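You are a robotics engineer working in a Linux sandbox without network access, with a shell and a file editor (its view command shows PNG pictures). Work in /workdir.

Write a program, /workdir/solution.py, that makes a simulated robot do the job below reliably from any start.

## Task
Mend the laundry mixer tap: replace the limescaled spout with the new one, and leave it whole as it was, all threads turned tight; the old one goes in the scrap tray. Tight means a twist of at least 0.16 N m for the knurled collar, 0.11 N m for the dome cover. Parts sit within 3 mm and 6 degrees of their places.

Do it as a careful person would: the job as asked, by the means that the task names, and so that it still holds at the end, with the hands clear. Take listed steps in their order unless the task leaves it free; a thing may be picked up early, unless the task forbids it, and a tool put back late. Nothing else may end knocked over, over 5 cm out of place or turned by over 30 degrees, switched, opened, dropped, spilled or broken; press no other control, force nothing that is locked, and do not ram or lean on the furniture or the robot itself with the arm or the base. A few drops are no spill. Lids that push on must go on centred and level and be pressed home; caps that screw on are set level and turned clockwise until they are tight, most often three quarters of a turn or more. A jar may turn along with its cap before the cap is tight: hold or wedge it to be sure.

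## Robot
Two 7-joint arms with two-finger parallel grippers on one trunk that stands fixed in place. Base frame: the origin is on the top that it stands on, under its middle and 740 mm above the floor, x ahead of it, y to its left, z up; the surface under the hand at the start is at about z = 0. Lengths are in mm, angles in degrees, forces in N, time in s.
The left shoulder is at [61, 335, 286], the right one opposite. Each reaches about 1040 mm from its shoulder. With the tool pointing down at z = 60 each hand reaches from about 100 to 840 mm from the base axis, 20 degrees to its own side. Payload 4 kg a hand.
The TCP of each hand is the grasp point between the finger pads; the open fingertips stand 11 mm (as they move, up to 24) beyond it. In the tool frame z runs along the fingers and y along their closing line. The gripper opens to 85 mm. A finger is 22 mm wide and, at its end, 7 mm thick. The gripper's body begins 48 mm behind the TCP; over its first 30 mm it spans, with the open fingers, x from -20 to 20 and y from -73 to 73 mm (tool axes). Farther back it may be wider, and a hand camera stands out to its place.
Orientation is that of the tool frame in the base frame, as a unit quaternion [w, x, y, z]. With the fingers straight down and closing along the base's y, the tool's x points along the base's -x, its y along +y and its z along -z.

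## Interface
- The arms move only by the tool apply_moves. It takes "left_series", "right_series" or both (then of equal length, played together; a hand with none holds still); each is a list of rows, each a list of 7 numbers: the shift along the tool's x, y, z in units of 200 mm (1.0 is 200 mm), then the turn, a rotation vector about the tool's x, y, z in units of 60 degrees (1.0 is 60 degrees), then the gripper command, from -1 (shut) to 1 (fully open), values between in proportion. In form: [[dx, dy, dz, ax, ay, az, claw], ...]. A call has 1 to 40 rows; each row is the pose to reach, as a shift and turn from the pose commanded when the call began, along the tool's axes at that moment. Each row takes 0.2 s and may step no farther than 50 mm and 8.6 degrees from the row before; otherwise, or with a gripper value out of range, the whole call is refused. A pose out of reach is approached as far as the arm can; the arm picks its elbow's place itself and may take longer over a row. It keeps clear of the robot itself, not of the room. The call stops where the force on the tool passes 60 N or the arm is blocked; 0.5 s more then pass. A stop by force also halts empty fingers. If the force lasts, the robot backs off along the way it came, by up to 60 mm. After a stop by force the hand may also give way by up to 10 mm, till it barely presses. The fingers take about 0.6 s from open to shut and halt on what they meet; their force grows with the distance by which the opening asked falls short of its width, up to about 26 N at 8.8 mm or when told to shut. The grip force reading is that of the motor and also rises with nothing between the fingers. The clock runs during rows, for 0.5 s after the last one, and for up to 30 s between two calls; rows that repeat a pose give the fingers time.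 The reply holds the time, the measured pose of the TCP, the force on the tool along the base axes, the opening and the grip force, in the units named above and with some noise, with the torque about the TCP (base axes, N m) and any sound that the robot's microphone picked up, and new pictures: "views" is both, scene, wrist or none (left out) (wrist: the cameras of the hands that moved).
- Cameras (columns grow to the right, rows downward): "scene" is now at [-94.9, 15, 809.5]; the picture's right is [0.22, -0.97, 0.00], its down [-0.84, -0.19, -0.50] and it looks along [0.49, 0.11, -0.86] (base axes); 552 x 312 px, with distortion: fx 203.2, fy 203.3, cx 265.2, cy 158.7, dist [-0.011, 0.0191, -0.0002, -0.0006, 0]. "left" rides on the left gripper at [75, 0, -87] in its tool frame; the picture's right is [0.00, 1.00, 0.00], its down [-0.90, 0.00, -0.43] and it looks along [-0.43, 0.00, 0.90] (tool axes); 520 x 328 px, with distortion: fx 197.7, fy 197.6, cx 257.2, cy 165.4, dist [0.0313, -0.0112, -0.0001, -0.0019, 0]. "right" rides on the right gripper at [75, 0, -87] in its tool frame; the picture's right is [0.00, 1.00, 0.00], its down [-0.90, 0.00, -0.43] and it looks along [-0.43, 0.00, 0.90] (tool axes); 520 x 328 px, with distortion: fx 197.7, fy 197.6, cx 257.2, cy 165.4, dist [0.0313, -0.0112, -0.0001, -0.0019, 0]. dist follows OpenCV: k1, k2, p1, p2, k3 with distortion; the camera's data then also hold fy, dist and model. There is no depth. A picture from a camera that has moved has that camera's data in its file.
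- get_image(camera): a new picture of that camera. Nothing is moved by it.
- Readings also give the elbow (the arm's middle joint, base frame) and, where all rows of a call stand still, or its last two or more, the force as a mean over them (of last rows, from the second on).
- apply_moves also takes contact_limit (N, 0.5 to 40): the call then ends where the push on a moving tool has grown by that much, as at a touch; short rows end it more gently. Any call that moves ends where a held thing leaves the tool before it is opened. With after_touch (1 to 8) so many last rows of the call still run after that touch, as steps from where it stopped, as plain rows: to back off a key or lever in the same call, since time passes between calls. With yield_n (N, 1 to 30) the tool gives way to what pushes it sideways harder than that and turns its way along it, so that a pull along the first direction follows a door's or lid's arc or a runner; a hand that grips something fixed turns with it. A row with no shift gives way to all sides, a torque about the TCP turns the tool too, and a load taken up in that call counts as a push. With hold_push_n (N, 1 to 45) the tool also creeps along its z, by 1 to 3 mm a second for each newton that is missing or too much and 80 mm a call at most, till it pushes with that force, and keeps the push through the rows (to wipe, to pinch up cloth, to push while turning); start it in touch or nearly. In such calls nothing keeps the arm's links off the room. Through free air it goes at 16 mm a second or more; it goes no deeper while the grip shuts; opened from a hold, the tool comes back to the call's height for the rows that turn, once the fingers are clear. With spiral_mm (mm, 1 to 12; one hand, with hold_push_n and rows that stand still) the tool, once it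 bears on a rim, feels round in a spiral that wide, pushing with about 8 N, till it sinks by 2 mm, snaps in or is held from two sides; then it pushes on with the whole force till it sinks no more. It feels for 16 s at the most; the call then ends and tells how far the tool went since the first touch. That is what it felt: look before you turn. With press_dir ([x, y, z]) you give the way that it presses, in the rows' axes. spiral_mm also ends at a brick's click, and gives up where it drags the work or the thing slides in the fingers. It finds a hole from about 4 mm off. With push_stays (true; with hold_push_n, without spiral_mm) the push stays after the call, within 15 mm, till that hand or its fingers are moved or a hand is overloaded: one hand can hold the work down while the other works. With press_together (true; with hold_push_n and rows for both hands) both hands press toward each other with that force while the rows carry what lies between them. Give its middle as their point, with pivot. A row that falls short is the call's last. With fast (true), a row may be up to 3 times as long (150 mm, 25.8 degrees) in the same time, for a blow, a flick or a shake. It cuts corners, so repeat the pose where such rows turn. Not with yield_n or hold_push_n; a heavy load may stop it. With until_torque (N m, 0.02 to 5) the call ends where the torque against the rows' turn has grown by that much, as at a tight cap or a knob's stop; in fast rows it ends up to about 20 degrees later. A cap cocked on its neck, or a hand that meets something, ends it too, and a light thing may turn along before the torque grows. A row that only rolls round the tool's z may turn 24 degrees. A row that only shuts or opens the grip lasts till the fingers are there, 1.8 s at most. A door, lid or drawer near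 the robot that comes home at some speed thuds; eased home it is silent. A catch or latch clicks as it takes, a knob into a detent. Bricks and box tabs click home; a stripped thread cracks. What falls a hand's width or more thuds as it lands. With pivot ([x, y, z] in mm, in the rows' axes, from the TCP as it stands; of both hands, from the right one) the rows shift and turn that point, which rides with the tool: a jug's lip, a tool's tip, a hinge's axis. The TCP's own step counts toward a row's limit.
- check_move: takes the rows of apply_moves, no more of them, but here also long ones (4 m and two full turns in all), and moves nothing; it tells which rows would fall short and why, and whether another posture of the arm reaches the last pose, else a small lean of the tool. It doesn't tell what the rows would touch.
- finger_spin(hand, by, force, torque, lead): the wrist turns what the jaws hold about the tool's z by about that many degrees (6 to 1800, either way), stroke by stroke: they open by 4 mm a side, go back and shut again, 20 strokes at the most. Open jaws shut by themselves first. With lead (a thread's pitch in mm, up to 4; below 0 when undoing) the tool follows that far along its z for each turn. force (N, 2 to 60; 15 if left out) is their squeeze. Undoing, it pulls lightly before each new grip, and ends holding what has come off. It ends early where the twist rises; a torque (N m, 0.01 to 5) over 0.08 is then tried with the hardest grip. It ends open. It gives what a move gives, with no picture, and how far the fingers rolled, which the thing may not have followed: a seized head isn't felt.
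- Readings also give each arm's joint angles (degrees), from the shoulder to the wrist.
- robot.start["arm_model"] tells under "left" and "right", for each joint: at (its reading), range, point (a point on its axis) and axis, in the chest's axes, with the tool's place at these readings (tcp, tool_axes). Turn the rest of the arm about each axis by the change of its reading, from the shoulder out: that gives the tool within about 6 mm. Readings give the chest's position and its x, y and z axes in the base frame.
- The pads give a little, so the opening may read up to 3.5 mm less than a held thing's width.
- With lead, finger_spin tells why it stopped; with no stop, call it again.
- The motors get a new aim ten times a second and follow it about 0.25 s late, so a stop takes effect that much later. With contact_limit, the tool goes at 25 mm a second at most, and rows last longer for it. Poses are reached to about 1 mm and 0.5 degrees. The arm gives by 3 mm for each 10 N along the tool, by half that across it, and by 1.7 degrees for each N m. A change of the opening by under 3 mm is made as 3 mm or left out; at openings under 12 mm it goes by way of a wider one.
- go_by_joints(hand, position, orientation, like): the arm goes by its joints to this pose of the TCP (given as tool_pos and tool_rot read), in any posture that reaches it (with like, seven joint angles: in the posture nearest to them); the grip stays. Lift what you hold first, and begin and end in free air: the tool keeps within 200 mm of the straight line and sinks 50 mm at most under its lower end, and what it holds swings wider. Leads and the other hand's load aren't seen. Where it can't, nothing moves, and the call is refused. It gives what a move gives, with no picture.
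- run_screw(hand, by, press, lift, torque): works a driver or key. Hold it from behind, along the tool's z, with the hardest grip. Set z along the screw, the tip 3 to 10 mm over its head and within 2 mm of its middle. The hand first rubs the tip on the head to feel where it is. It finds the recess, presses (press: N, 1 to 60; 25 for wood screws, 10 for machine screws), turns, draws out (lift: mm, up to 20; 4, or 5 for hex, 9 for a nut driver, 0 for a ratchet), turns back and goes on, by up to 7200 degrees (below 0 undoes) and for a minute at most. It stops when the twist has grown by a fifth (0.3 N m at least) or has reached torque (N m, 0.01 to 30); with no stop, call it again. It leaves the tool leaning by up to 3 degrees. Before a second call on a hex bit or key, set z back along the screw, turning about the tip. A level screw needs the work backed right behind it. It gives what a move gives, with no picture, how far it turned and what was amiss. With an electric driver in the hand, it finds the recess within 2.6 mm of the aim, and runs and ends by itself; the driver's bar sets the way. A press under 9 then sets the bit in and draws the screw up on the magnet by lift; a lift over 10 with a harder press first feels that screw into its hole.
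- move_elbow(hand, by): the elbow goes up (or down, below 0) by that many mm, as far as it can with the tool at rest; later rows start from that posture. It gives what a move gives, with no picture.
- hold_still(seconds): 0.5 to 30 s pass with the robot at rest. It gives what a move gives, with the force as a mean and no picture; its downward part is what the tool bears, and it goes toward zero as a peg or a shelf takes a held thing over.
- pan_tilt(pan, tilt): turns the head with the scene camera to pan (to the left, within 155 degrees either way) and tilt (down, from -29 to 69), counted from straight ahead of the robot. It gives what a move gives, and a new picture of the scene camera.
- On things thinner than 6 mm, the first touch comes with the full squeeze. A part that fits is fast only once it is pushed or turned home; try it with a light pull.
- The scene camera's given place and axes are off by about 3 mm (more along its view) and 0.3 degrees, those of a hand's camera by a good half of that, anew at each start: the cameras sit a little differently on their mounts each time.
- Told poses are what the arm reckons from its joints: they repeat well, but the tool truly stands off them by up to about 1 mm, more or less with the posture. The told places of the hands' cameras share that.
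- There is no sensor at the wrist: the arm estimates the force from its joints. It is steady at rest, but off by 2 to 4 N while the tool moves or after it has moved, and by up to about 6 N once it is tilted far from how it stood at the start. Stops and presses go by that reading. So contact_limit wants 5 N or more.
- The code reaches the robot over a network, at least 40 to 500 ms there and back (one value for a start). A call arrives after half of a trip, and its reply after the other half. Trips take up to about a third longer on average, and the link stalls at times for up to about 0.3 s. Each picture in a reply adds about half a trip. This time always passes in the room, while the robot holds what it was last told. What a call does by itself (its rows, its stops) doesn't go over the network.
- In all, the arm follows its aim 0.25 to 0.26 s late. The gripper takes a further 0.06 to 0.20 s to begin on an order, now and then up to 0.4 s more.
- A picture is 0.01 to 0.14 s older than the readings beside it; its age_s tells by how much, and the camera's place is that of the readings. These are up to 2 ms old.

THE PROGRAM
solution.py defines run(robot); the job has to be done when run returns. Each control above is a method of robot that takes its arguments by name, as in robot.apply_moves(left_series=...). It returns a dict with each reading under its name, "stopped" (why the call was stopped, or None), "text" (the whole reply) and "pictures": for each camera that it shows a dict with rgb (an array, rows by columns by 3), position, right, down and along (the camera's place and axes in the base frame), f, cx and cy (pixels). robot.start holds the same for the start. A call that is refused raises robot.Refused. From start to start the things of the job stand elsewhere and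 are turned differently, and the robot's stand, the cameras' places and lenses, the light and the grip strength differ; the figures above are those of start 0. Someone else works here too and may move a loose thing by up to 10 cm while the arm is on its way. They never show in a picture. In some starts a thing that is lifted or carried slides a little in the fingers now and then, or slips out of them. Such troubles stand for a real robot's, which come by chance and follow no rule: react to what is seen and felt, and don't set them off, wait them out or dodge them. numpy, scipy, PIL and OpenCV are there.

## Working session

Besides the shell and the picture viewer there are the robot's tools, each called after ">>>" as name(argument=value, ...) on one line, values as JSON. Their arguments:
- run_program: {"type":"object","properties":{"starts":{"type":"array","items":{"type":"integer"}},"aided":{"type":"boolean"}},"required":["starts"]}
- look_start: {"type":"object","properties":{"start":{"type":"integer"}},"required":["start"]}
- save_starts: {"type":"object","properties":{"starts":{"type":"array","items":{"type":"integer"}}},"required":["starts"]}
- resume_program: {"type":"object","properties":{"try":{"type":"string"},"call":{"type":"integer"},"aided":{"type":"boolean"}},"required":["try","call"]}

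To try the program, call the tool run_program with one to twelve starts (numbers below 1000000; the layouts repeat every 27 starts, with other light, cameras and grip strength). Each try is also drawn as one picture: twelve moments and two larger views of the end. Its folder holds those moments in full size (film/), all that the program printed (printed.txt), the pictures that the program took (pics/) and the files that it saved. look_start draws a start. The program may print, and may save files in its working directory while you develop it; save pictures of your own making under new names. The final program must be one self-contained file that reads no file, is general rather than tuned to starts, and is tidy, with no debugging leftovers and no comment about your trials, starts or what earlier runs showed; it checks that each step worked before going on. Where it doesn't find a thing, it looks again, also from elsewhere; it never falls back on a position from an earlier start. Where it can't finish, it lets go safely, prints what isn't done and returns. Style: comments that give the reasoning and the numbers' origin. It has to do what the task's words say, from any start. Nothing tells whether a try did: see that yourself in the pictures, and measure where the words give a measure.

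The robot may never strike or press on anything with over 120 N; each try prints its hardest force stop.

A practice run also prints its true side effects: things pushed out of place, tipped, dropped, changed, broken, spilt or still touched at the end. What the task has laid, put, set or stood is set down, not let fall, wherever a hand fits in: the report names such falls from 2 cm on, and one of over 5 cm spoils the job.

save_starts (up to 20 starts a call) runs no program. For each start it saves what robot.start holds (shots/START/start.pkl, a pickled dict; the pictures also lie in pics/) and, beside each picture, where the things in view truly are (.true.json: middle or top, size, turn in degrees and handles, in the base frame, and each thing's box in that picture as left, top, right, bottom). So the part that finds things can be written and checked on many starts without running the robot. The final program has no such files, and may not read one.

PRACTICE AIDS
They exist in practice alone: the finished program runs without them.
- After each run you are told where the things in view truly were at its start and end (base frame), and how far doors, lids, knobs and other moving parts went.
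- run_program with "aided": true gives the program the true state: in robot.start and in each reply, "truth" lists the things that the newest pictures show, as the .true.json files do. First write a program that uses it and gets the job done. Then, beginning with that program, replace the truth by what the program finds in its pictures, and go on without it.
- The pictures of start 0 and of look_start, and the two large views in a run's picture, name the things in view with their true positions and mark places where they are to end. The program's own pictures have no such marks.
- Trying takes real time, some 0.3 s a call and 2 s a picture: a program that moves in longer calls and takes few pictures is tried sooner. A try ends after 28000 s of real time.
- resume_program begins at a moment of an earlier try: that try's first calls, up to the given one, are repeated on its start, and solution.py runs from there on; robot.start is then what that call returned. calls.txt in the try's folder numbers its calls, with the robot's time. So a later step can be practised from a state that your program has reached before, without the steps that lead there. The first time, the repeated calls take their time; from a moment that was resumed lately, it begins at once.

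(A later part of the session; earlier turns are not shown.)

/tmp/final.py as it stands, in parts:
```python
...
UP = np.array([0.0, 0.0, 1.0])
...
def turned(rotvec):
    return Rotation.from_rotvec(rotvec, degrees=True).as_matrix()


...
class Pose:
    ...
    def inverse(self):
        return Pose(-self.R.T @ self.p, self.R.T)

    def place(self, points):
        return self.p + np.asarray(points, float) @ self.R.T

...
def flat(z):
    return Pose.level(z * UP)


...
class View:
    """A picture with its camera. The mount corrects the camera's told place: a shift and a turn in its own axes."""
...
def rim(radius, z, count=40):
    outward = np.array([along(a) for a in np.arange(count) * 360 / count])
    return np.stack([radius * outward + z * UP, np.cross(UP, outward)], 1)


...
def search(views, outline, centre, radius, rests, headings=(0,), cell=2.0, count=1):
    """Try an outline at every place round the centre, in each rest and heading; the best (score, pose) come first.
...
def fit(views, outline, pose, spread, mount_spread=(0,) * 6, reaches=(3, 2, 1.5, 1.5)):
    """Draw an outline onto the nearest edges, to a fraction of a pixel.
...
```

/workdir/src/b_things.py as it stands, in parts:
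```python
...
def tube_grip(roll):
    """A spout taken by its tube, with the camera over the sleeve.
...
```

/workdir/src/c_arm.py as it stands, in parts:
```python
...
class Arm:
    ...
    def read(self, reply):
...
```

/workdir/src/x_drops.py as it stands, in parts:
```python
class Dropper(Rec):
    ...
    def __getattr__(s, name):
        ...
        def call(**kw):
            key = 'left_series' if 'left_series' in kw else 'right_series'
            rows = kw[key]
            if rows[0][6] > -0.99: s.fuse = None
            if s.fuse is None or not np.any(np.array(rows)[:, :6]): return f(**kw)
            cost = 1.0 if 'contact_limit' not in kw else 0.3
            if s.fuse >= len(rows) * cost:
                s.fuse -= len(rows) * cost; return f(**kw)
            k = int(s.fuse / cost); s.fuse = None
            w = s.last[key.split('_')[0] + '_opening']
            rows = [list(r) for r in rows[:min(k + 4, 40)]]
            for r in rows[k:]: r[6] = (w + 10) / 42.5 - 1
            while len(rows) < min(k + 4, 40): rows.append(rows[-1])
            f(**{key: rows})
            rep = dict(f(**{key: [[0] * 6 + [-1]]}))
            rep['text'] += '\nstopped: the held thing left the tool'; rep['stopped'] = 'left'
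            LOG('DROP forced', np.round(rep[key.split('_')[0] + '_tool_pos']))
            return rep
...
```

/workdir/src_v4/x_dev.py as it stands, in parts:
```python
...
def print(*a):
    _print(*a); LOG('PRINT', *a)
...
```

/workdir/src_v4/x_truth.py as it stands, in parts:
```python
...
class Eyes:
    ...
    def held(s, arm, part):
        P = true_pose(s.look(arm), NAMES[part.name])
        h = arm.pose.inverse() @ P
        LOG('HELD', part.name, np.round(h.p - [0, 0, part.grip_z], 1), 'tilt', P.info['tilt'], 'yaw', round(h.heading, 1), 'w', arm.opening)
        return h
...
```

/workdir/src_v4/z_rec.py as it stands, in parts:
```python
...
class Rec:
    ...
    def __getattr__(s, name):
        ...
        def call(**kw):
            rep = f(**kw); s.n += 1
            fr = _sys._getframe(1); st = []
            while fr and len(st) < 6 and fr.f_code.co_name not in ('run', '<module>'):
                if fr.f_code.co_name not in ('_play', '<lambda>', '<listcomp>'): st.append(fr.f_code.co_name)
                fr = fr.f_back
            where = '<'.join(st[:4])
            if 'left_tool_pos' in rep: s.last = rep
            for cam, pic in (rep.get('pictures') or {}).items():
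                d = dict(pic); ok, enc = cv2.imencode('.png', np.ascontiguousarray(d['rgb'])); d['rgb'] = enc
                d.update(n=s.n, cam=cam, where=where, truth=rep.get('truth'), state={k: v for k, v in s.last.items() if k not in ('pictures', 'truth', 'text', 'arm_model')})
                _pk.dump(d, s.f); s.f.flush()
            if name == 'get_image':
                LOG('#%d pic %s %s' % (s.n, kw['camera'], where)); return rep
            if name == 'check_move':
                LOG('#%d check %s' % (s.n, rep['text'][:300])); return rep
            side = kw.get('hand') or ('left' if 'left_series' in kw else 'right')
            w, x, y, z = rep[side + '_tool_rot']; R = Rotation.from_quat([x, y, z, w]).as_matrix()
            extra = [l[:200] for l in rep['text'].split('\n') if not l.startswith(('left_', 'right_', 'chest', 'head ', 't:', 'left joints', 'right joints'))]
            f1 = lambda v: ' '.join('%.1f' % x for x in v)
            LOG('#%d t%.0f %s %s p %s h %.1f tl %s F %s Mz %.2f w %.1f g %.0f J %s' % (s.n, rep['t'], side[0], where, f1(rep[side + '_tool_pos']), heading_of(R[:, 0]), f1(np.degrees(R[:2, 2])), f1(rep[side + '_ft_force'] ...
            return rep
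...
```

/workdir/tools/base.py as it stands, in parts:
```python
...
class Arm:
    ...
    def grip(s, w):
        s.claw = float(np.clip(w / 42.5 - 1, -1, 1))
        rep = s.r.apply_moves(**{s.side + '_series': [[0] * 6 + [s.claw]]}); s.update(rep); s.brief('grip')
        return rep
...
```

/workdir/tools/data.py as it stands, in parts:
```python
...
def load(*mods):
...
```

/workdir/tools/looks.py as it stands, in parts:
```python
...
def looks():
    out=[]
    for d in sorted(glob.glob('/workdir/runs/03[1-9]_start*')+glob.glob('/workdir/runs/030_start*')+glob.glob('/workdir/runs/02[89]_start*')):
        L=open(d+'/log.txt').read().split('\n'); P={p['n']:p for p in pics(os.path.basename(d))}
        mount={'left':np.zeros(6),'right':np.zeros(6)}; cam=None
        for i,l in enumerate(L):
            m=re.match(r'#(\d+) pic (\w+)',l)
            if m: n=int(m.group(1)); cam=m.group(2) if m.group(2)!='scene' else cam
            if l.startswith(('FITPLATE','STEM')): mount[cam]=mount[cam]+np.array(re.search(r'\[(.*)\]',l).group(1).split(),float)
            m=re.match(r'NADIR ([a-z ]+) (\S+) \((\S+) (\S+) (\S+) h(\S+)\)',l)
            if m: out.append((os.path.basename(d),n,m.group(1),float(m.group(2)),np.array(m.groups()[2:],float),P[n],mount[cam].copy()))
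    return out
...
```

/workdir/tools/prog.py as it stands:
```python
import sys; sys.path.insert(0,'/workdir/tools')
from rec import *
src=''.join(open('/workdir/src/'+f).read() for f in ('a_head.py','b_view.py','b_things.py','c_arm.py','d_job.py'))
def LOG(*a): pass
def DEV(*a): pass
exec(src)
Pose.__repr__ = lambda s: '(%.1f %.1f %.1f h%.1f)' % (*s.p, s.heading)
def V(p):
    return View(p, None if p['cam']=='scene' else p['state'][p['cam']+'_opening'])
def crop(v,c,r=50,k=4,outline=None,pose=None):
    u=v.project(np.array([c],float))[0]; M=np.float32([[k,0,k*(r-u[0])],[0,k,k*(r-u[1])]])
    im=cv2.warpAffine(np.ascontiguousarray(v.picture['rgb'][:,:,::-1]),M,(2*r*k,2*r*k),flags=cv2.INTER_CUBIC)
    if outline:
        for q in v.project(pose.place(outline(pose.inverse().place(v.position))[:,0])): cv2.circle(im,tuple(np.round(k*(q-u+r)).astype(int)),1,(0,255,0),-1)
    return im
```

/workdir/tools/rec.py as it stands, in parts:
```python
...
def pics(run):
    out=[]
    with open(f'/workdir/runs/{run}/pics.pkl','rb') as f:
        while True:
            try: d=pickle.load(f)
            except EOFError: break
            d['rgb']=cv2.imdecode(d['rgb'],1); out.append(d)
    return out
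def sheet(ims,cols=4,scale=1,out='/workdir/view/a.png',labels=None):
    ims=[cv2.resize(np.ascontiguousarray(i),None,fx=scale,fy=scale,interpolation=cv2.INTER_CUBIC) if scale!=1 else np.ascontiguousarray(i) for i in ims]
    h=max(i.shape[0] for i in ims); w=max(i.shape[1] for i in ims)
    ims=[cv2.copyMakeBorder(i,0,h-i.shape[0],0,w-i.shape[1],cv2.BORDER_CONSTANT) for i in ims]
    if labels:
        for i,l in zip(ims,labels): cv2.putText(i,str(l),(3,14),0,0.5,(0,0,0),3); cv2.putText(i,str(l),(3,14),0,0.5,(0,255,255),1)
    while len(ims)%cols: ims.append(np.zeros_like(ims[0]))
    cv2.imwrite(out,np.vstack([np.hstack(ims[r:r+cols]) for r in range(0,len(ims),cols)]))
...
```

```bash
cd /workdir && for s in 19 13 16; do echo "== $s"; tools/rv 032_start$s 130| grep -v ^SIGHT | tail -64 | cut -c1-110; done
```

```text
== 19
LAID handle 0 (520 39 0 h120)
LAID dome cover -0 (600 129 0 h-120)
DROP forced [460. 220. 232.]
>>> collar Lost('it slipped out of the fingers')
FOUND collar (443 176 0 h90) tilt 0 (0 0 0 h0)
TRUE knurled collar [443.0, 176.0, 6.0] tilt 0 ERR [ 0  0 -0. ] 0
LAID glide ring 0 (540 209 0 h-90)
DROP forced [291.  15. 260.]
>>> old spout Lost('it slipped out of the fingers')
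FOUND old spout (288 100 59 h-131) tilt 108 None
TRUE limescaled spout [268.0, 19.0, 31.0] tilt 106 ERR [-0  1.   0.9] 2
PINCH right -67 (276 28 46 h48) [0. 0. 0.]
>>> old spout Trouble('the fingers did not find it')
FOUND old spout (288 100 59 h-131) tilt 108 None
TRUE limescaled spout [268.0, 19.0, 31.0] tilt 106 ERR [-0  1  0.6] 2
PINCH right -66 (277 29 46 h48) [0. 0. 0.]
>>> old spout Trouble('the fingers did not find it')
>>> old spout Trouble('the right arm did not arrive: out of reach')
FOUND old spout (288 100 59 h-131) tilt 109 None
TRUE limescaled spout [268.0, 19.0, 31.0] tilt 106 ERR [-0  1  0.4] 3
PINCH right -67 (277 29 46 h48) [0. 0. 0.]
>>> old spout Trouble('the fingers did not find it')
>>> old spout Trouble('the right arm did not arrive: out of reach')
>>> old spout Trouble('the right arm did not arrive: out of reach')
>>> old spout Trouble('the right arm did not arrive: out of reach')
END t 1231 cpu 238
== 13
TRUE limescaled spout [464.0, -439.0, 27.0] tilt 12 ERR [ 1  0 -0.2] 0
PINCH right 1 (476 -432 43 h29) [0. 0. 0.]
LAID old spout -0 (541 -449 0 h180)
FOUND old spout (542 -448 4 h-179) tilt 12 (0 0 4 h0)
TRUE limescaled spout [456.0, -449.0, 27.0] tilt 12 ERR [ 1 -0.  -0.2] 0
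TRAYZ 0.9
DROP forced [ 285. -260.   97.]
>>> new spout Lost('it slipped out of the fingers')
FOUND new spout (351 -220 22 h-149) tilt 16 None
TRUE new spout [272.0, -266.0, 59.0] tilt 0 ERR [  6   0 -20.3] 16
PINCH left -1 (289 -259 56 h-149) [0. 0. 0.]
LAID new spout -14 (603 316 0 h90)
FOUND new spout (599 334 54 h89) tilt 172 (0 0 54 h0)
TRUE new spout [599.0, 409.0, 27.0] tilt 12 ERR [1 8 0. ] 160
PINCH left 0 (600 453 28 h89) [0. 0. 0.]
LAID new spout -1 (544 -450 0 h180)
FOUND new spout (550 -451 54 h177) tilt 172 (0 0 54 h0)
TRUE new spout [468.0, -451.0, 25.0] tilt 172 ERR [0 3 2. ] 0
PINCH right 1 (432 -445 28 h-2) [0. 0. 0.]
LAID new spout 0 (584 353 0 h150)
FOUND new spout (586 353 4 h149) tilt 12 (0 0 4 h0)
TRUE new spout [513.0, 395.0, 27.0] tilt 12 ERR [ 0  1 -0.2] 0
DROP forced [482. 101. 231.]
>>> glide ring Lost('it slipped out of the fingers')
>>> glide ring Trouble('the right arm did not arrive: out of reach')
FOUND glide ring (541 148 11 h44) tilt 17 None
TRUE glide ring [541.0, 154.0, 16.0] tilt 0 ERR [ 1.  -4 -1.2] 17
PINCH left -99 (540 148 24 h44) [-0. 12.  0.]
LAID glide ring 3 (640 238 0 h-60)
FOUND glide ring (641 235 13 h90) tilt 4 None
TRUE glide ring [641.0, 235.0, 16.0] tilt 0 ERR [1.  1 1.7] 4
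PINCH left 0 (642 236 27 h-9) [0. 0. 0.]
LAID glide ring 11 (640 239 0 h-60)
FOUND glide ring (640 238 13 h90) tilt 6 None
TRUE glide ring [640.0, 238.0, 16.0] tilt 0 ERR [0 0 1.9] 6
PINCH left 0 (640 238 27 h-9) [0. 0. 0.]
LAID glide ring 11 (639 238 0 h-60)
FOUND glide ring (640 238 13 h0) tilt 4 None
TRUE glide ring [640.0, 238.0, 16.0] tilt 0 ERR [0 0 1.2] 4
PINCH left 0 (640 238 26 h-10) [0. 0. 0.]
LAID glide ring 17 (640 239 0 h-60)
FOUND glide ring (640 239 13 h90) tilt 6 None
TRUE glide ring [640.0, 239.0, 16.0] tilt 0 ERR [0 1.  1.5] 6
PINCH left 0 (640 240 27 h-9) [0. 0. 0.]
LAID glide ring 11 (640 240 0 h-60)
FOUND glide ring (640 239 14 h-0) tilt 7 None
TRUE glide ring [640.0, 239.0, 16.0] tilt 0 ERR [0 0 2.1] 7
PINCH left 0 (640 239 27 h-10) [0. 0. 0.]
LAID glide ring 15 (639 240 0 h-60)
>>> glide ring Trouble('cannot get it to lie upright')
FOUND glide ring (641 236 0 h-45) tilt 0 (0 0 0 h0)
TRUE glide ring [640.0, 239.0, 16.0] tilt 0 ERR [  1.   -2 -12. ] 0
>>> collar Lost('it no longer lies where it was')
FOUND collar (640 239 0 h135) tilt 0 (0 0 0 h0)
TRUE knurled collar [640.0, 238.0, 6.0] tilt 0 ERR [-0.  1.  0.] 0
DROP forced [462. 129. 235.]
>>> handle Lost('it slipped out of the fingers')
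FOUND handle (519 75 29 h-80) tilt 174 (0 0 29 h0)
TRUE tap handle [526.0, 36.0, 14.0] tilt 174 ERR [-0.  0.  0.] 0
PINCH left -124 (529 15 18 h-80) [0. 0. 0.]
LAID handle -0 (410 -350 0 h180)
FOUND handle (411 -348 0 h179) tilt 0 (0 0 0 h0)
TRUE tap handle [372.0, -348.0, 20.0] tilt 0 ERR [ 1 -0 -0.5] 0
END t 3078 cpu 201
== 16
LAID dome cover -2 (270 90 0 h-150)
FOUND dome cover (270 91 0 h0) tilt 0 (0 0 0 h0)
TRUE dome cover [271.0, 91.0, 9.0] tilt 0 ERR [-0  0.  -0. ] 0
DROP forced [560. 220. 157.]
>>> collar Lost('it slipped out of the fingers')
FOUND collar (572 218 0 h45) tilt 0 (0 0 0 h0)
TRUE knurled collar [573.0, 219.0, 6.0] tilt 0 ERR [-0 -0  0. ] 0
DROP forced [420. -50. 188.]
>>> glide ring Lost('it slipped out of the fingers')
LAID glide ring -1 (559 319 0 h-90)
FOUND glide ring (560 319 0 h-44) tilt 0 (0 0 0 h0)
TRUE glide ring [561.0, 319.0, 4.0] tilt 0 ERR [-0  0 -0. ] 0
DROP forced [339. 237. 260.]
>>> old spout Lost('it slipped out of the fingers')
FOUND old spout (435 182 4 h171) tilt 12 (0 0 4 h0)
TRUE limescaled spout [351.0, 193.0, 31.0] tilt 12 ERR [ 1.   0 -4.2] 0
PINCH right -12 (364 192 43 h-8) [0. 0. 0.]
LAID old spout -4 (480 -401 0 h180)
FOUND old spout (479 -401 4 h178) tilt 12 (0 0 4 h0)
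TRUE limescaled spout [394.0, -400.0, 27.0] tilt 12 ERR [ 0  0 -0.2] 0
TRAYZ 0.5
DROP forced [ 310. -251.  209.]
>>> new spout Lost('it slipped out of the fingers')
FOUND new spout (392 -206 4 h164) tilt 12 (0 0 4 h0)
TRUE new spout [304.0, -180.0, 25.0] tilt 172 ERR [ 7 -4  1.8] -160
PINCH left -53 (303 -182 44 h-15) [0. 0. 0.]
LAID new spout -0 (649 118 0 h90)
FOUND new spout (648 129 54 h90) tilt 172 (0 0 54 h0)
TRUE new spout [650.0, 211.0, 25.0] tilt 172 ERR [-2  0  2. ] 0
PINCH left -0 (647 247 28 h-89) [0. 0. 0.]
LAID new spout -2 (483 -400 0 h180)
FOUND new spout (492 -398 4 h179) tilt 12 (0 0 4 h0)
TRUE new spout [407.0, -399.0, 27.0] tilt 12 ERR [ 1  0 -0.2] 0
>>> new spout Trouble('it does not go on')
LAID new spout -14 (473 -398 0 h180)
FOUND new spout (485 -401 4 h-179) tilt 12 (0 0 4 h0)
TRUE new spout [401.0, -402.0, 27.0] tilt 12 ERR [ 0  0 -0.2] 0
>>> new spout Trouble('it does not go on')
LAID new spout -11 (475 -402 0 h180)
FOUND new spout (472 -399 54 h179) tilt 172 (0 0 54 h0)
TRUE new spout [397.0, -400.0, 27.0] tilt 12 ERR [-7  1  0. ] 160
PINCH right -1 (353 -398 28 h-0) [0. 0. 0.]
LAID new spout -2 (660 106 0 h90)
FOUND new spout (660 100 54 h91) tilt 172 (0 0 54 h0)
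TRUE new spout [661.0, 183.0, 25.0] tilt 172 ERR [-2  0  2. ] 0
PINCH left -1 (657 219 28 h-88) [0. 0. 0.]
LAID new spout -1 (483 -400 0 h180)
FOUND new spout (489 -400 4 h179) tilt 12 (0 0 4 h0)
TRUE new spout [404.0, -400.0, 27.0] tilt 12 ERR [ 1  0 -0.2] 0
DROP forced [420. -50. 236.]
>>> handle Lost('it slipped out of the fingers')
>>> handle Trouble('the left arm did not arrive: out of reach')
>>> handle Trouble('the left arm did not arrive: out of reach')
FOUND handle (856 24 22 h-34) tilt 90 (0 0 22 h0)
TRUE tap handle [646.0, 170.0, 20.0] tilt 0 ERR [ 252 -150   -3.3] 90
PINCH left -inf (920 16 26 h-34) [0. 0. 0.]
>>> handle Trouble('neither arm reaches it')
FOUND handle (607 178 0 h-12) tilt 0 (0 0 0 h0)
TRUE tap handle [646.0, 170.0, 20.0] tilt 0 ERR [-1  0 -0.5] 0
PINCH left -1 (664 166 42 h-12) [0. 0. 0.]
LAID handle -0 (599 139 0 h-120)
FOUND handle (597 138 0 h-119) tilt 0 (0 0 0 h0)
TRUE tap handle [578.0, 105.0, 20.0] tilt 0 ERR [ 0  0 -0.5] 0
END t 2946 cpu 312
```

```bash
cd /workdir && n=$(grep -n "it does not go on" runs/032_start16/log.txt | head -1 | cut -d: -f1); sed -n "$((n-52)),$((n))p" runs/032_start16/log.txt | cut -c1-250; grep "^SLEEVE\|^TRUE new spout.*turn\|^SEAT" runs/032_start16/log.txt | head -24
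```

```text
SIGHT new spout 170 0.85 (492.6 -399.0 4.9 h179.8) t12 | 0.83 (492.6 -399.0 4.9 h179.8) t12 | 0.70 (481.5 -399.2 54.8 h179.3) t172 | 0.70 (481.5 -399.1 54.8 h179.5) t172
#469 t1084 r call<jaws<surround<seek p 461.0 -428.2 299.4 h -128.8 tl 0.0 -0.1 F 2.8 1.5 0.4 Mz 0.17 w 85.2 g 0 J 10 16 32 91 -9 75 -106
#470 t1086 r call<move<go<travel p 408.6 -426.1 299.7 h -129.2 tl 0.1 0.2 F 2.4 1.4 1.5 Mz 0.20 w 85.2 g 0 J 12 9 32 100 -5 73 -108
#471 pic right look<circle<surround<seek
#472 t1091 r call<move<go<travel p 467.6 -404.7 299.4 h -9.4 tl -0.1 -0.3 F 3.2 -0.1 0.4 Mz 0.10 w 85.2 g 0 J -0 15 13 90 -3 75 5
#473 pic right look<circle<surround<seek
#474 t1095 r call<move<go<travel p 419.6 -365.2 299.2 h 110.6 tl 0.0 -0.2 F 3.6 2.2 0.4 Mz 0.15 w 85.2 g 0 J -10 8 -5 99 1 73 116
#475 pic right look<circle<surround<seek
SIGHT new spout 50 0.84 (492.5 -398.7 4.9 h179.8) t12 | 0.83 (492.5 -398.7 4.9 h179.8) t12 | 0.83 (492.5 -398.7 4.9 h179.8) t12 | 0.71 (481.8 -398.7 54.8 h179.0) t172
FOUND new spout (492.5 -398.7 4.9 h179.8) tilt 12 (0.0 0.0 4.9 h0.0)
#476 pic right DEV<recover<insist
TRUE new spout [407.0, -399.0, 27.0] tilt 12 ERR [ 1.1  0.6 -0.2] 0
#477 check every row is in reach
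PLAN right 0 0.43 (420.3 -49.7 78.5 h-179.9)
#478 t1102 r call<jaws<take_spout<fit_spout p 419.6 -365.2 299.1 h 110.5 tl 0.0 0.0 F 3.5 2.1 0.4 Mz 0.14 w 50.4 g 0 J -10 8 -5 99 1 73 115
#479 t1107 r call<move<go<travel p 418.8 -398.7 299.7 h 0.0 tl 11.7 -0.1 F 2.1 2.5 1.1 Mz -0.12 w 50.4 g 0 J -9 1 5 108 -3 59 14
#480 t1108 r call<move<go<travel p 419.0 -398.2 259.4 h 0.0 tl 11.6 -0.1 F 3.5 1.8 0.2 Mz 0.01 w 50.1 g 0 J -9 3 5 114 -4 52 15
#481 pic right look<look_at<take_spout<fit_spout
NADIR new spout 0.81 (492.5 -398.7 4.9 h-179.8)
#482 t1111 r call<move<go<take_spout p 418.4 -399.2 119.5 h 0.5 tl 11.6 0.0 F 1.4 2.2 -0.1 Mz 0.03 w 50.4 g 0 J -12 18 2 129 -9 22 22
#483 pic right look<look_at<take_spout<fit_spout
NADIR new spout 0.73 (492.3 -399.0 4.9 h179.8)
#484 t1114 r call<move<line_up<take p 417.7 -399.6 82.4 h 0.0 tl 11.6 -0.2 F 2.3 3.5 2.3 Mz 0.02 w 50.4 g 0 J -13 24 0 131 -11 14 24
#485 t1114 r call<move<line_up<take p 418.8 -398.3 78.1 h 0.0 tl 11.5 -0.2 F 1.8 1.2 -1.4 Mz 0.07 w 50.4 g 0 J -13 25 0 131 -11 13 24
#486 t1115 r call<move<line_up<take p 418.6 -398.5 74.6 h 0.0 tl 11.6 -0.2 F 1.9 0.1 1.5 Mz 0.14 w 50.1 g 0 J -13 25 -0 132 -11 12 24
#487 t1118 r call<move<lower<take p 418.1 -398.3 39.3 h 0.0 tl 11.6 -0.2 F 1.7 0.7 0.7 Mz 0.11 w 50.1 g 0 J -15 31 -3 133 -12 4 25
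#488 t1119 r call<jaws<grasp<take p 418.1 -398.3 39.4 h 0.0 tl 11.6 -0.2 F 2.1 0.7 0.7 Mz 0.15 w 20.8 g 30 J -15 31 -3 133 -12 4 25
#489 t1128 r call<move<lift<hooked p 418.8 -398.6 198.5 h 0.0 tl 11.7 -0.2 F 1.0 1.1 -1.1 Mz -0.01 w 20.8 g 30 J -7 8 7 122 -6 39 18
#490 t1131 r call<move<lift<hooked p 418.4 -398.7 245.0 h 0.0 tl 11.7 -0.2 F 2.6 1.0 -2.5 Mz 0.11 w 20.8 g 30 J -6 4 7 116 -4 49 16
#491 t1132 r call<move<rise<travel p 419.1 -398.7 261.6 h 0.0 tl 11.7 -0.2 F 3.2 0.4 -3.9 Mz 0.06 w 20.8 g 29 J -6 3 7 114 -4 52 16
#492 t1135 r call<move<go<travel p 354.3 -49.7 260.0 h 0.2 tl 0.0 -0.1 F 1.0 -1.2 -3.5 Mz 0.15 w 20.8 g 30 J 31 17 -16 96 5 68 -48
#493 pic right look<held_spout<fit_spout<insist
SLEEVE 0.82 [ 0.2 -0.3 -1.4]
#494 t1137 r call<move<line_up<fit_spout p 354.4 -51.1 238.1 h 0.2 tl 0.0 -0.1 F 3.7 0.2 -2.2 Mz 0.41 w 20.8 g 30 J 31 18 -16 99 6 64 -49
#495 t1138 r call<move<line_up<fit_spout p 354.9 -49.4 234.1 h 0.2 tl 0.0 -0.1 F 1.4 0.8 -3.0 Mz 0.27 w 20.8 g 30 J 31 19 -16 99 6 63 -49
#496 t1139 r call<move<line_up<fit_spout p 355.9 -50.6 229.9 h 0.3 tl 0.0 -0.1 F 3.2 0.9 -2.6 Mz 0.22 w 20.8 g 30 J 31 19 -16 100 6 62 -49
#497 pic right DEV<fit_spout<insist
TRUE new spout [  2.9   0.4 182.1] turn 1.0 tilt 3
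#498 t1143 r call<move<lower<slide_on p 355.1 -49.7 197.2 h 0.2 tl 0.0 -0.1 F 1.9 1.0 -2.0 Mz 0.17 w 20.8 g 30 J 32 21 -16 103 7 57 -50 stopped in row 13 (right hand): the force on the tool changed by as much as was asked; the commanded pose now lies
#499 t1144 r call<move<lower<slide_on p 355.0 -49.6 197.2 h 0.2 tl 0.0 -0.1 F -0.5 0.1 -1.6 Mz 0.18 w 20.8 g 30 J 32 21 -16 103 7 57 -50 stopped in row 3 (right hand): the force on the tool changed by as much as was asked; the commanded pose now lies
SEAT 67.8 [-0.5  0.1 -1.6]
#500 t1148 r call<wriggle<slide_on<fit_spout p 353.6 -50.3 168.0 h 0.1 tl -0.6 0.2 F 2.4 1.2 -1.5 Mz 0.20 w 20.8 g 29 J 32 24 -15 106 7 52 -50 the right tool went since the first touch: [-1.0, -0.8, -28.5] stopped in row 2 (right hand): it sank and b
#501 t1149 r call<move<lower<slide_on p 353.6 -50.2 168.0 h 0.0 tl -0.6 0.2 F 4.0 1.3 -1.7 Mz 0.20 w 20.8 g 30 J 32 24 -15 106 7 52 -50 stopped in row 3 (right hand): the force on the tool changed by as much as was asked; the commanded pose now lies 
SEAT 38.6 [ 4.   1.3 -1.7]
#502 t1165 r call<wriggle<slide_on<fit_spout p 354.6 -49.6 164.3 h 0.3 tl -1.3 -0.2 F 1.8 -1.2 -3.4 Mz 0.00 w 20.8 g 30 J 32 24 -15 105 7 52 -50 the right tool went since the first touch: [1.0, 0.4, -3.5] stopped in row 2 (right hand): it sank and be
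#503 t1166 r call<move<lower<slide_on p 354.5 -49.6 164.2 h 0.2 tl -1.1 -0.2 F 1.2 -1.3 -2.4 Mz -0.03 w 20.8 g 30 J 32 24 -15 105 7 52 -50 stopped in row 3 (right hand): the force on the tool changed by as much as was asked; the commanded pose now li
SEAT 34.8 [ 1.2 -1.3 -2.4]
#504 t1173 r call<wriggle<slide_on<fit_spout p 354.6 -50.4 163.2 h -0.6 tl -1.0 0.6 F 3.0 0.8 -2.0 Mz -0.02 w 20.8 g 30 J 32 24 -15 106 6 51 -50 the right tool went since the first touch: [0.3, -0.7, -0.7] stopped in row 2 (right hand): it sank and b
#505 t1174 r call<move<lower<slide_on p 354.7 -50.1 162.9 h -0.6 tl -1.0 0.6 F 3.7 -0.5 -0.2 Mz 0.02 w 20.8 g 30 J 32 24 -15 106 6 51 -50 stopped in row 3 (right hand): the force on the tool changed by as much as was asked; the commanded pose now lie
SEAT 33.5 [ 3.7 -0.5 -0.2]
#506 t1192 r call<wriggle<slide_on<fit_spout p 354.7 -46.1 158.0 h -3.5 tl -1.5 0.6 F 1.8 2.5 4.8 Mz -0.14 w 20.8 g 30 J 33 25 -13 106 5 51 -52 the right tool went since the first touch: [0.1, 3.7, -4.7]
#507 t1196 r call<move<lift<hooked p 356.7 -47.1 226.6 h -3.0 tl -1.5 0.6 F 3.3 2.5 -3.1 Mz 0.20 w 20.8 g 30 J 32 20 -14 99 4 63 -50
PRINT new spout: it does not go on
SLEEVE 0.82 [ 0.2 -0.3 -1.4]
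TRUE new spout [  2.9   0.4 182.1] turn 1.0 tilt 3
SEAT 67.8 [-0.5  0.1 -1.6]
SEAT 38.6 [ 4.   1.3 -1.7]
SEAT 34.8 [ 1.2 -1.3 -2.4]
SEAT 33.5 [ 3.7 -0.5 -0.2]
SLEEVE 0.74 [ 0.1  1.3 -1.6]
TRUE new spout [  0.9   2.  184.1] turn 0.0 tilt 3
SEAT 52.5 [ 0.7 -0.6 -4.7]
SEAT 38.1 [ 3.9  0.8 -2.5]
SEAT 27.2 [ 3.3  1.  -1.1]
SEAT 17.4 [ 2.3 -0.3 -1.7]
SLEEVE 0.82 [ 0.  -0.7 -1.7]
TRUE new spout [ -1.  -1. 180.] turn 0.0 tilt 0
SEAT -1.8 [ 2.9 -0.3 -2.2]
SEAT 0.7 [-1.8  0.9  2.6]
SEAT 0.1 [0.1 0.1 1.4]
SEAT 0.5 [0.5 0.4 0.7]
TRUE new spout [ 0.7 -0.4 80.4] turn -1.0 tilt 1
TRUE new spout [ 0.7  0.  80.4] turn 0.0 tilt 1
TRUE new spout [ 0.7  0.  80.4] turn 0.0 tilt 1
SEAT 0.9 [-1.5  2.   0.9]
```

```bash
cd /workdir && for f in runs/019*/log.txt runs/02*/log.txt runs/03*/log.txt; do grep -v '^#' $f | awk -v f=$f '/^SLEEVE/{s=$0; n=0; on=1; next} on&&/^TRUE new spout/&&n==0{s=s" | "$0; next} on&&/^SEAT/{s=s" | "$2; n++; next} on&&n>0{print substr(f,6,13), s; on=0}' | sed 's/TRUE new spout//; s/SLEEVE//'; done
```

```text
023_start8/lo  0.76 [-0.8 -0.3 -2.8] |  [ -0.   -0.3 180. ] turn 2.0 tilt 0 | -0.5
024_start100/  0.82 [-0.1 -0.7 -0.8] |  [ -1.   -1.3 180. ] turn 2.0 tilt 0 | -0.7
024_start102/  0.79 [-3.1  0.6 -1.5] |  [ -1.    0.4 181. ] turn 1.0 tilt 0 | -1.1
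024_start103/  0.84 [-0.3  1.3 -0.9] |  [ -1.   -0.3 181. ] turn 2.0 tilt 0 | -1.2
024_start104/  0.86 [-0.4  0.3 -0.8] |  [ -1.   -0.3 179. ] turn 2.0 tilt 0 | 0.0
024_start106/  0.85 [ 0.4 -0.5 -1.2] |  [ -1.    0.7 181. ] turn 2.0 tilt 0 | -1.3
024_start107/  0.83 [-0.2  0.3 -1.3] |  [ -1.    0.7 180. ] turn 2.0 tilt 0 | -0.3
024_start109/  0.75 [-2.9  0.1 -1.2] |  [ -0.    0.4 180. ] turn 1.0 tilt 0 | 15.0 | 0.7
024_start15/l  0.8 [ 0.2 -0.2 -1.6] |  [ -1.   -0.3 180. ] turn 2.0 tilt 0 | -1.4
028_start10/l  0.8 [-0.3  1.4 -0.8] |  [ -0.2   0.2 182. ] turn 0.0 tilt 0 | -1.4
029_start1/lo  0.8 [ 0.5  0.1 -1. ] |  [ -1.   0. 181.] turn 0.0 tilt 0 | -0.0
029_start101/  0.85 [ 0.8  1.  -0.9] |  [  2.5   0.  182.5] turn 0.0 tilt 4 | 68.6 | 41.5 | 37.9 | 35.3
029_start101/  0.75 [-0.5  1.8 -2.7] |  [  0.9  -0.4 185.1] turn -1.0 tilt 3 | -1.7
029_start105/  0.82 [-0.2  0.4 -2.6] |  [ -1.   0. 179.] turn 0.0 tilt 0 | 0.4
029_start107/  0.88 [-0.3  0.8  0.1] |  [  0.3  -1.4 182.7] turn -1.0 tilt 2 | -0.1
029_start108/  0.76 [ 0.5  0.  -2.1] |  [  0.   0. 180.] turn 0.0 tilt 0 | -1.4
029_start21/l  0.85 [-0.9 -0.4 -0.3] |  [  1.3   0.  177.7] turn 0.0 tilt 2 | 58.5 | 27.2 | 3.0
030_start4/lo  0.79 [ 0.6 -1.4 -1.8] |  [  0.3  -0.6 184.7] turn 1.0 tilt 2 | -1.9
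030_start5/lo  0.72 [ 0.2  1.1 -1.6] |  [  1.9  -0.4 187.1] turn -1.0 tilt 3 | -1.7
030_start6/lo  0.77 [ 0.6 -0.8 -1.1] |  [ -1.  -1. 181.] turn 0.0 tilt 0 | -0.8
030_start9/lo  0.82 [-0.3 -1.6 -0.9] |  [  0.3  -0.6 182.7] turn 1.0 tilt 2 | -1.2
031_start110/  0.78 [ 0.7  0.5 -3.1] |  [  0.   1. 180.] turn 0.0 tilt 0 | -1.1
031_start111/  0.79 [ 0.4  0.6 -1.7] |  [  0.   1. 180.] turn 0.0 tilt 0 | -0.4
031_start112/  0.72 [-0.   0.8 -2.4] |  [  1.   0. 180.] turn 0.0 tilt 0 | -0.4
031_start113/  0.83 [ 0.5 -0.3 -1.9] |  [  1.   0. 181.] turn 0.0 tilt 0 | -1.4
031_start114/  0.76 [ 0.   0.5 -0.8] |  [  0.7   2.4 182.4] turn 1.0 tilt 1 | -1.6
031_start115/  0.75 [-0.  -0.3 -1.8] |  [ -1.   0. 180.] turn 0.0 tilt 0 | -0.0
031_start116/  0.84 [-0.7  0.4 -2. ] |  [  0.   0. 179.] turn 0.0 tilt 0 | -0.9
031_start117/  0.74 [ 0.3  0.5 -2.8] |  [  0.   0. 181.] turn 0.0 tilt 0 | -1.7
031_start118/  0.71 [-0.   0.5 -1.7] |  [ -0.2   0.2 179. ] turn 0.0 tilt 0 | -0.5
031_start119/  0.79 [ 0.2 -0.5 -1.2] |  [ -1.   0. 180.] turn 0.0 tilt 0 | -0.9
031_start120/  0.82 [-0.5 -0.1 -1.9] |  [ -0.    0.4 179. ] turn 1.0 tilt 0 | -0.4
031_start121/  0.77 [-0.  -0.5 -1. ] |  [ -0.    0.4 180. ] turn 1.0 tilt 0 | -0.3
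032_start12/l  0.79 [-1.4  1.6 -1.8] |  [  0.3   1.  183.7] turn 0.0 tilt 2 | -1.0
032_start13/l  0.75 [ 0.3 -0.4 -0.8] |  [  0.  -1. 179.] turn 0.0 tilt 0 | -0.9
032_start16/l  0.82 [ 0.2 -0.3 -1.4] |  [  2.9   0.4 182.1] turn 1.0 tilt 3 | 67.8 | 38.6 | 34.8 | 33.5
032_start16/l  0.74 [ 0.1  1.3 -1.6] |  [  0.9   2.  184.1] turn 0.0 tilt 3 | 52.5 | 38.1 | 27.2 | 17.4
032_start16/l  0.82 [ 0.  -0.7 -1.7] |  [ -1.  -1. 180.] turn 0.0 tilt 0 | -1.8
032_start18/l  0.8 [ 0.  -0.3 -1.8] |  [ -0.3   1.4 181.4] turn 1.0 tilt 1 | -0.9
032_start20/l  0.8 [ 1.4 -0.6 -1.8] |  [  0.  -1. 182.] turn 0.0 tilt 0 | -2.0
032_start23/l  0.77 [-0.5  1.2 -3.1] |  [  1.5  -0.8 183.5] turn -2.0 tilt 4 | 30.3 | 17.0 | 6.2
```

```bash
cd /workdir && cat > /tmp/c2.py <<'E'
exec(open('/workdir/tools/prog.py').read())
ims=[];labels=[]
for run in ('032_start16','029_start101','032_start23','031_start110','031_start115','030_start5'):
    for p in pics(run):
        if 'held_spout' not in p['where']: continue
        t=[t for t in p['truth'] or [] if t['name']=='new spout']
        im=p['rgb'][:,:,::-1]
        ims.append(cv2.resize(np.ascontiguousarray(im[0:250,160:360]),None,fx=2,fy=2,interpolation=cv2.INTER_CUBIC)); labels.append('%s %d tilt %s'%(run[3:],p['n'],t and t[0]['tilt']))
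sheet(ims,5,1,labels=labels)
E
python /tmp/c2.py
```

```text
(no output)
```

View /workdir/view/a.png

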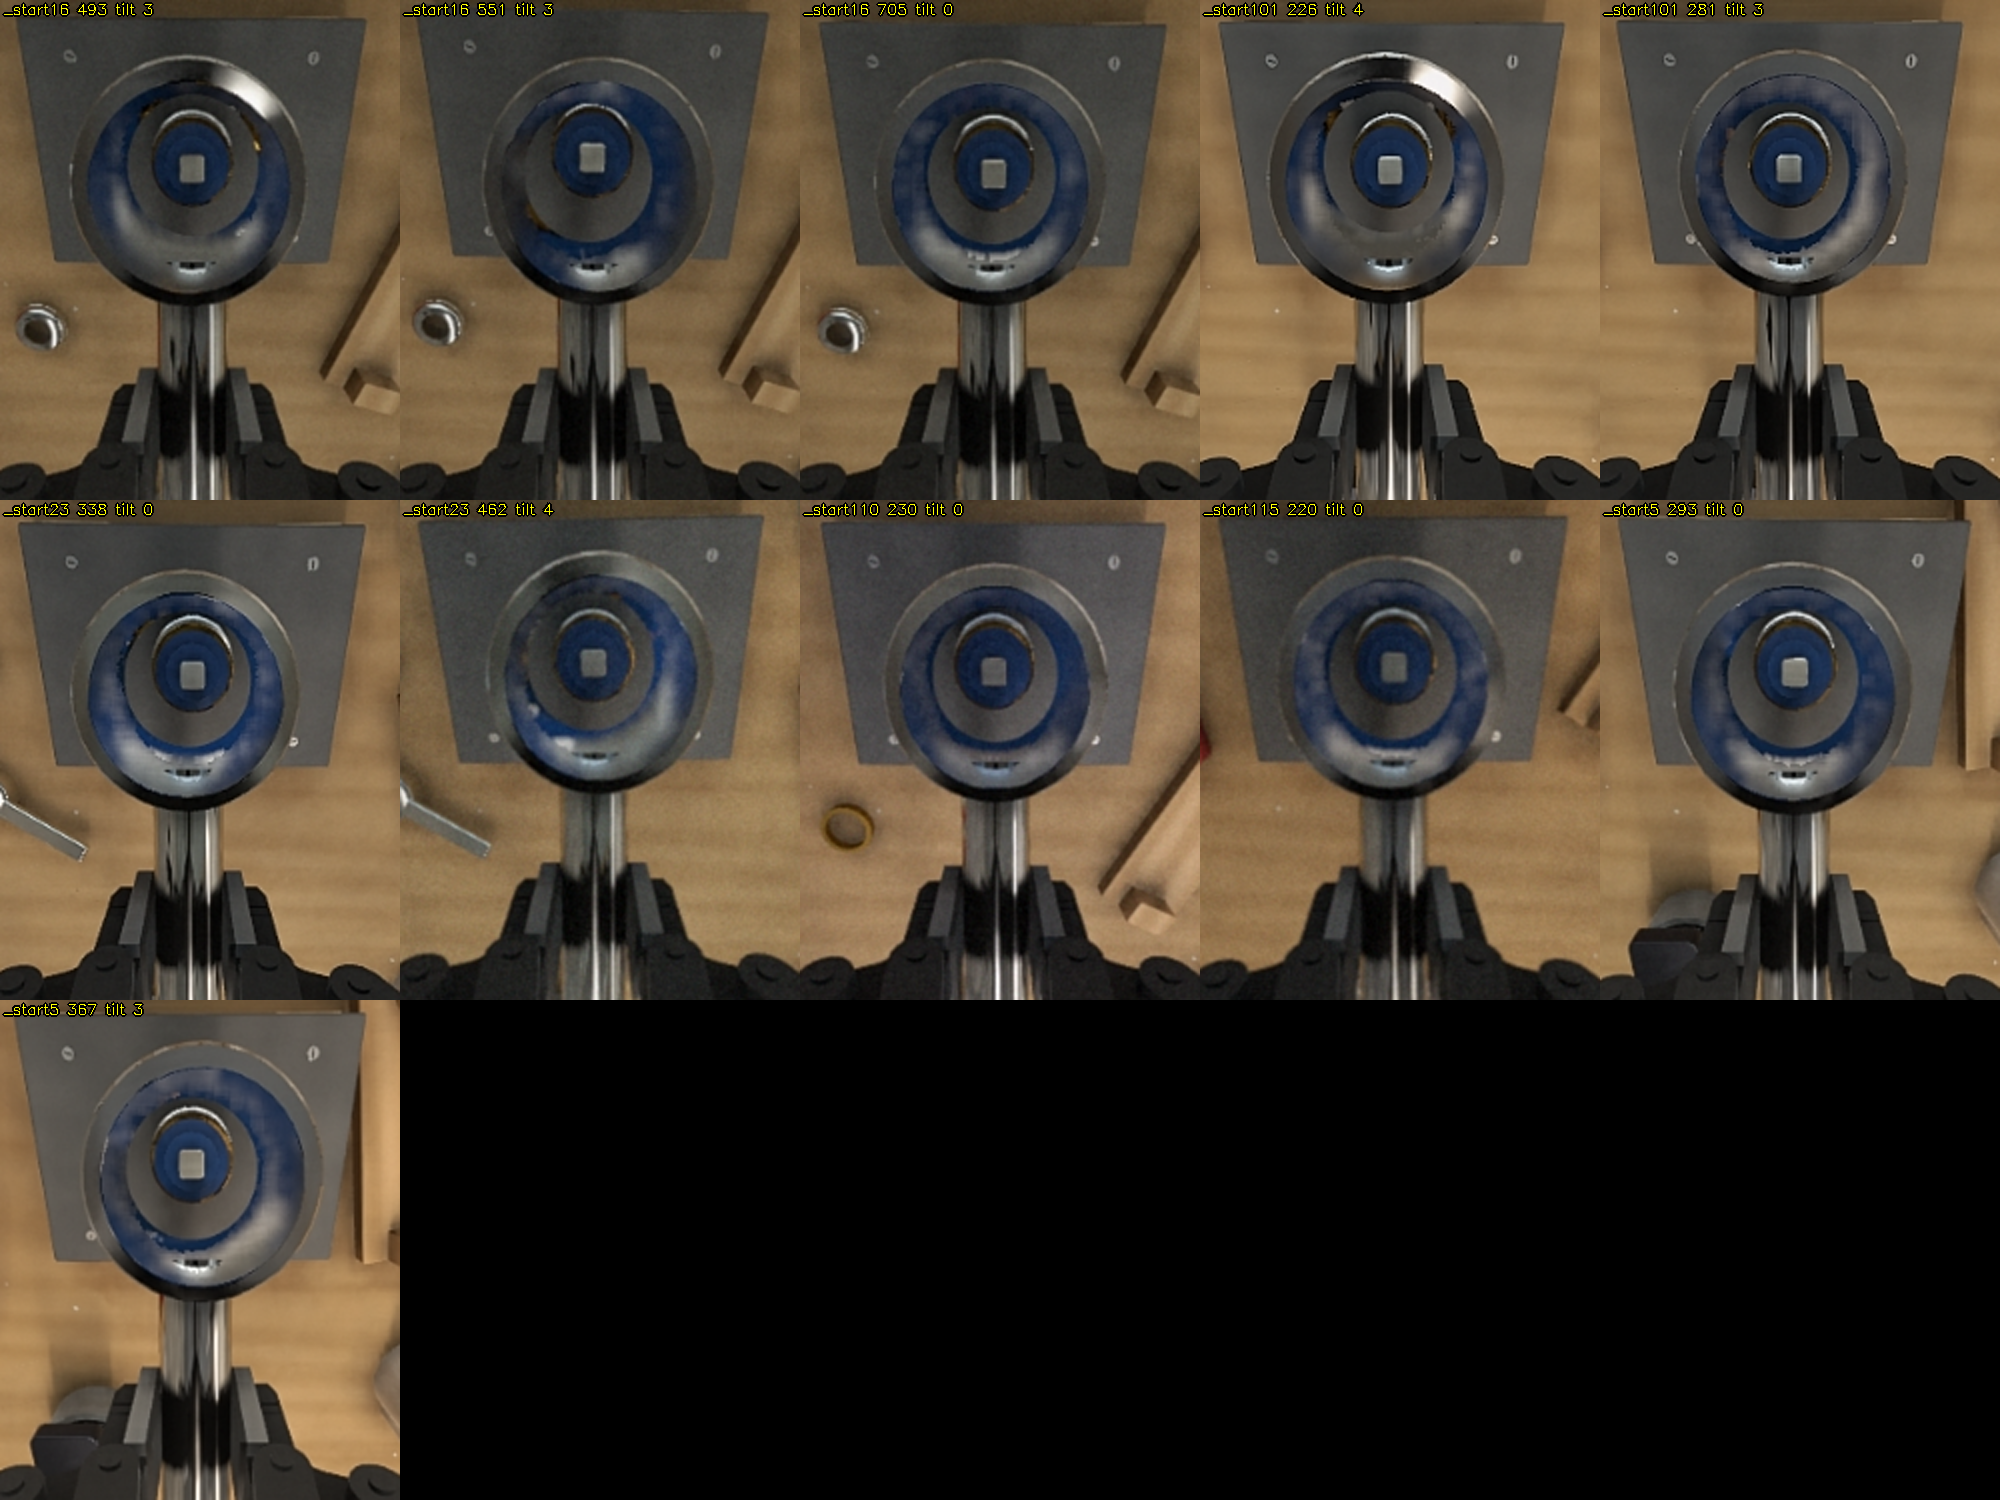

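```bash
cd /workdir && cat > /tmp/c3.py <<'E'
exec(open('/workdir/tools/prog.py').read())
import glob,os,pickle
data=[]
for run in sorted(os.listdir('/workdir/runs')):
    if run[:3] not in ('028','029','030','031','032'): continue
    if not os.path.exists(f'/workdir/runs/{run}/pics.pkl'): continue
    for p in pics(run):
        if 'held_spout' not in p['where']: continue
        t=[t for t in p['truth'] or [] if t['name']=='new spout']
        data.append((run,p,t[0]))
pickle.dump(data,open('/tmp/held.pkl','wb'))
print(len(data)); print(data[0][2])
E
python /tmp/c3.py
cat > /tmp/c4.py <<'E'
exec(open('/workdir/tools/prog.py').read())
import pickle,re
data=pickle.load(open('/tmp/held.pkl','rb'))
ims=[];labels=[]
for run,p,t in data:
    st=p['state']; side=p['cam']; w,x,y,z=st[side+'_tool_rot']
    tool=Pose(np.array(st[side+'_tool_pos'],float),Rotation.from_quat([x,y,z,w]).as_matrix())
    log=open(f'/workdir/runs/{run}/log.txt').read(); log=log[:log.index('#%d pic'%p['n'])]
    roll=int(re.findall(r'PLAN \w+ (-?\d+)',log)[-1])
    # mount
    mount=np.zeros(6); cur=None
    for l in log.split('\n'):
        if l.startswith('#') and ' pic ' in l: cur=l.split()[2]
        if l.startswith(('FITPLATE','STEM')) and cur==side: mount+=np.array(l[l.index('[')+1:-1].split(),float)
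    view=View(p,st[side+'_opening'],mount); grip=tube_grip(roll)
    expected=tool@grip.inverse()
    rests = [flat(expected.p[2] + dz) for dz in range(-12, 7, 2)]
    _, pose = search([view], sleeve_outline, expected.p, 6, rests, cell=0.5)[0]
    pose, support, _ = fit([view], sleeve_outline, Pose(pose.p, expected.R), [1, 1, 2, 0, 0, 0])
    foot_outline=lambda eye: rim(20.2,0)
    s,foot=search([view],foot_outline,pose.p,7,[flat(pose.p[2])],cell=0.5)[0]
    foot,sup2,_=fit([view],foot_outline,foot,[1,1,0,0,0,0])
    top=pose.place(52*UP); ax=top-foot.p; ax/=np.linalg.norm(ax)
    loc=turned(expected.heading*UP).T@ax
    print(run,p['n'],'roll',roll,'true',t['tilt'],'est %.1f'%np.degrees(np.arccos(ax[2])),np.round(np.degrees(loc[:2]),1),'score %.2f sup %.2f'%(s,sup2),'tooltilt %.1f'%expected.tilt)
    ims.append(crop(view,foot.p,65,3,foot_outline,foot)); labels.append(run[3:]+' %d'%t['tilt'])
sheet([i for i,l in zip(ims,labels) if l[-1]!='0'][:10]+ims[:5],5,1)
E
python /tmp/c4.py
```

```text
38
{'name': 'new spout', 'centre': [359.0, 65.0, 253.0], 'size': [48.0, 204.0, 77.0], 'yaw': 45.0, 'tilt': 0, 'foot_top_z': [214.0, 291.0]}
028_start10 228 roll -24 true 0 est 4.0 [3.2 2.4] score 0.21 sup 0.28 tooltilt 0.0
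029_start1 200 roll 0 true 0 est 0.3 [-0.3 -0.1] score 0.89 sup 0.88 tooltilt 0.0
029_start101 226 roll 0 true 4 est 4.0 [3.9 0.7] score 0.61 sup 0.49 tooltilt 0.4
029_start101 281 roll 0 true 3 est 2.6 [-1.   2.4] score 0.87 sup 0.91 tooltilt 0.4
029_start105 211 roll 0 true 0 est 1.5 [-1.5 -0.3] score 0.89 sup 0.67 tooltilt 0.6
029_start107 365 roll 0 true 2 est 1.2 [-0.3  1.1] score 0.85 sup 0.90 tooltilt 0.4
029_start108 198 roll 0 true 0 est 1.0 [-0.6 -0.7] score 0.90 sup 0.76 tooltilt 0.3
029_start21 228 roll 0 true 2 est 1.4 [ 1.3 -0.2] score 0.63 sup 0.62 tooltilt 0.4
030_start0 287 roll 0 true 0 est 1.2 [-1.1 -0.2] score 0.85 sup 0.72 tooltilt 0.4
030_start4 403 roll 0 true 2 est 2.3 [-1.4 -1.9] score 0.83 sup 0.80 tooltilt 0.2
030_start5 293 roll 0 true 0 est 1.0 [-1.   0.3] score 0.90 sup 0.74 tooltilt 0.0
030_start5 367 roll 0 true 3 est 2.4 [-1.3  2.1] score 0.82 sup 0.80 tooltilt 0.4
030_start6 420 roll 0 true 0 est 0.9 [-0.9  0.2] score 0.84 sup 0.66 tooltilt 0.3
030_start6 603 roll 0 true 0 est 1.2 [-1.1 -0.1] score 0.88 sup 0.81 tooltilt 0.1
030_start9 443 roll 0 true 2 est 2.2 [-1.3 -1.8] score 0.82 sup 0.76 tooltilt 0.3
031_start110 230 roll 0 true 0 est 1.0 [-1.  -0.2] score 0.85 sup 0.73 tooltilt 0.4
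031_start111 233 roll -6 true 0 est 1.4 [-0.7 -1.2] score 0.80 sup 0.72 tooltilt 0.1
031_start112 234 roll -18 true 0 est 1.9 [-0.4 -1.9] score 0.45 sup 0.46 tooltilt 0.1
031_start113 214 roll 0 true 0 est 0.7 [-0.7 -0.1] score 0.89 sup 0.74 tooltilt 0.4
031_start114 232 roll 0 true 1 est 0.5 [-0.2 -0.5] score 0.84 sup 0.88 tooltilt 0.3
031_start115 220 roll 0 true 0 est 1.6 [-1.6 -0.3] score 0.86 sup 0.75 tooltilt 0.2
031_start116 226 roll 0 true 0 est 0.9 [-0.9  0. ] score 0.87 sup 0.67 tooltilt 0.2
031_start117 230 roll -24 true 0 est 4.3 [1.1 4.2] score 0.23 sup 0.33 tooltilt 0.2
031_start118 228 roll -24 true 0 est 11.1 [ -1. -11.] score 0.28 sup 0.35 tooltilt 0.2
031_start119 230 roll 0 true 0 est 1.3 [-1.3 -0.4] score 0.89 sup 0.78 tooltilt 0.2
031_start120 221 roll 0 true 0 est 0.1 [-0.   0.1] score 0.83 sup 0.78 tooltilt 0.3
031_start121 229 roll 0 true 0 est 0.6 [-0.6  0.1] score 0.84 sup 0.81 tooltilt 0.1
032_start12 560 roll 0 true 2 est 1.8 [-0.7  1.6] score 0.84 sup 0.89 tooltilt 0.3
032_start13 612 roll 0 true 0 est 1.7 [-1.7 -0.2] score 0.88 sup 0.72 tooltilt 0.2
032_start15 372 roll 0 true 0 est 0.4 [-0.2 -0.4] score 0.86 sup 0.91 tooltilt 0.2
032_start16 493 roll 0 true 3 est 3.1 [ 2.9 -1.1] score 0.59 sup 0.51 tooltilt 0.1
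032_start16 551 roll 0 true 3 est 3.2 [-1.2  2.9] score 0.80 sup 0.80 tooltilt 0.1
032_start16 705 roll 0 true 0 est 1.4 [-1.4 -0. ] score 0.88 sup 0.62 tooltilt 0.3
032_start17 425 roll -18 true 0 est 2.0 [-0.8 -1.9] score 0.42 sup 0.54 tooltilt 0.1
032_start18 391 roll 0 true 1 est 1.1 [-1.  -0.4] score 0.91 sup 0.80 tooltilt 0.3
032_start20 406 roll 18 true 0 est 1.3 [-0.2  1.3] score 0.42 sup 0.53 tooltilt 0.5
032_start23 338 roll 0 true 0 est 0.8 [-0.8  0.2] score 0.86 sup 0.76 tooltilt 0.2
032_start23 462 roll 0 true 4 est 2.7 [1.8 2. ] score 0.61 sup 0.66 tooltilt 0.3
```

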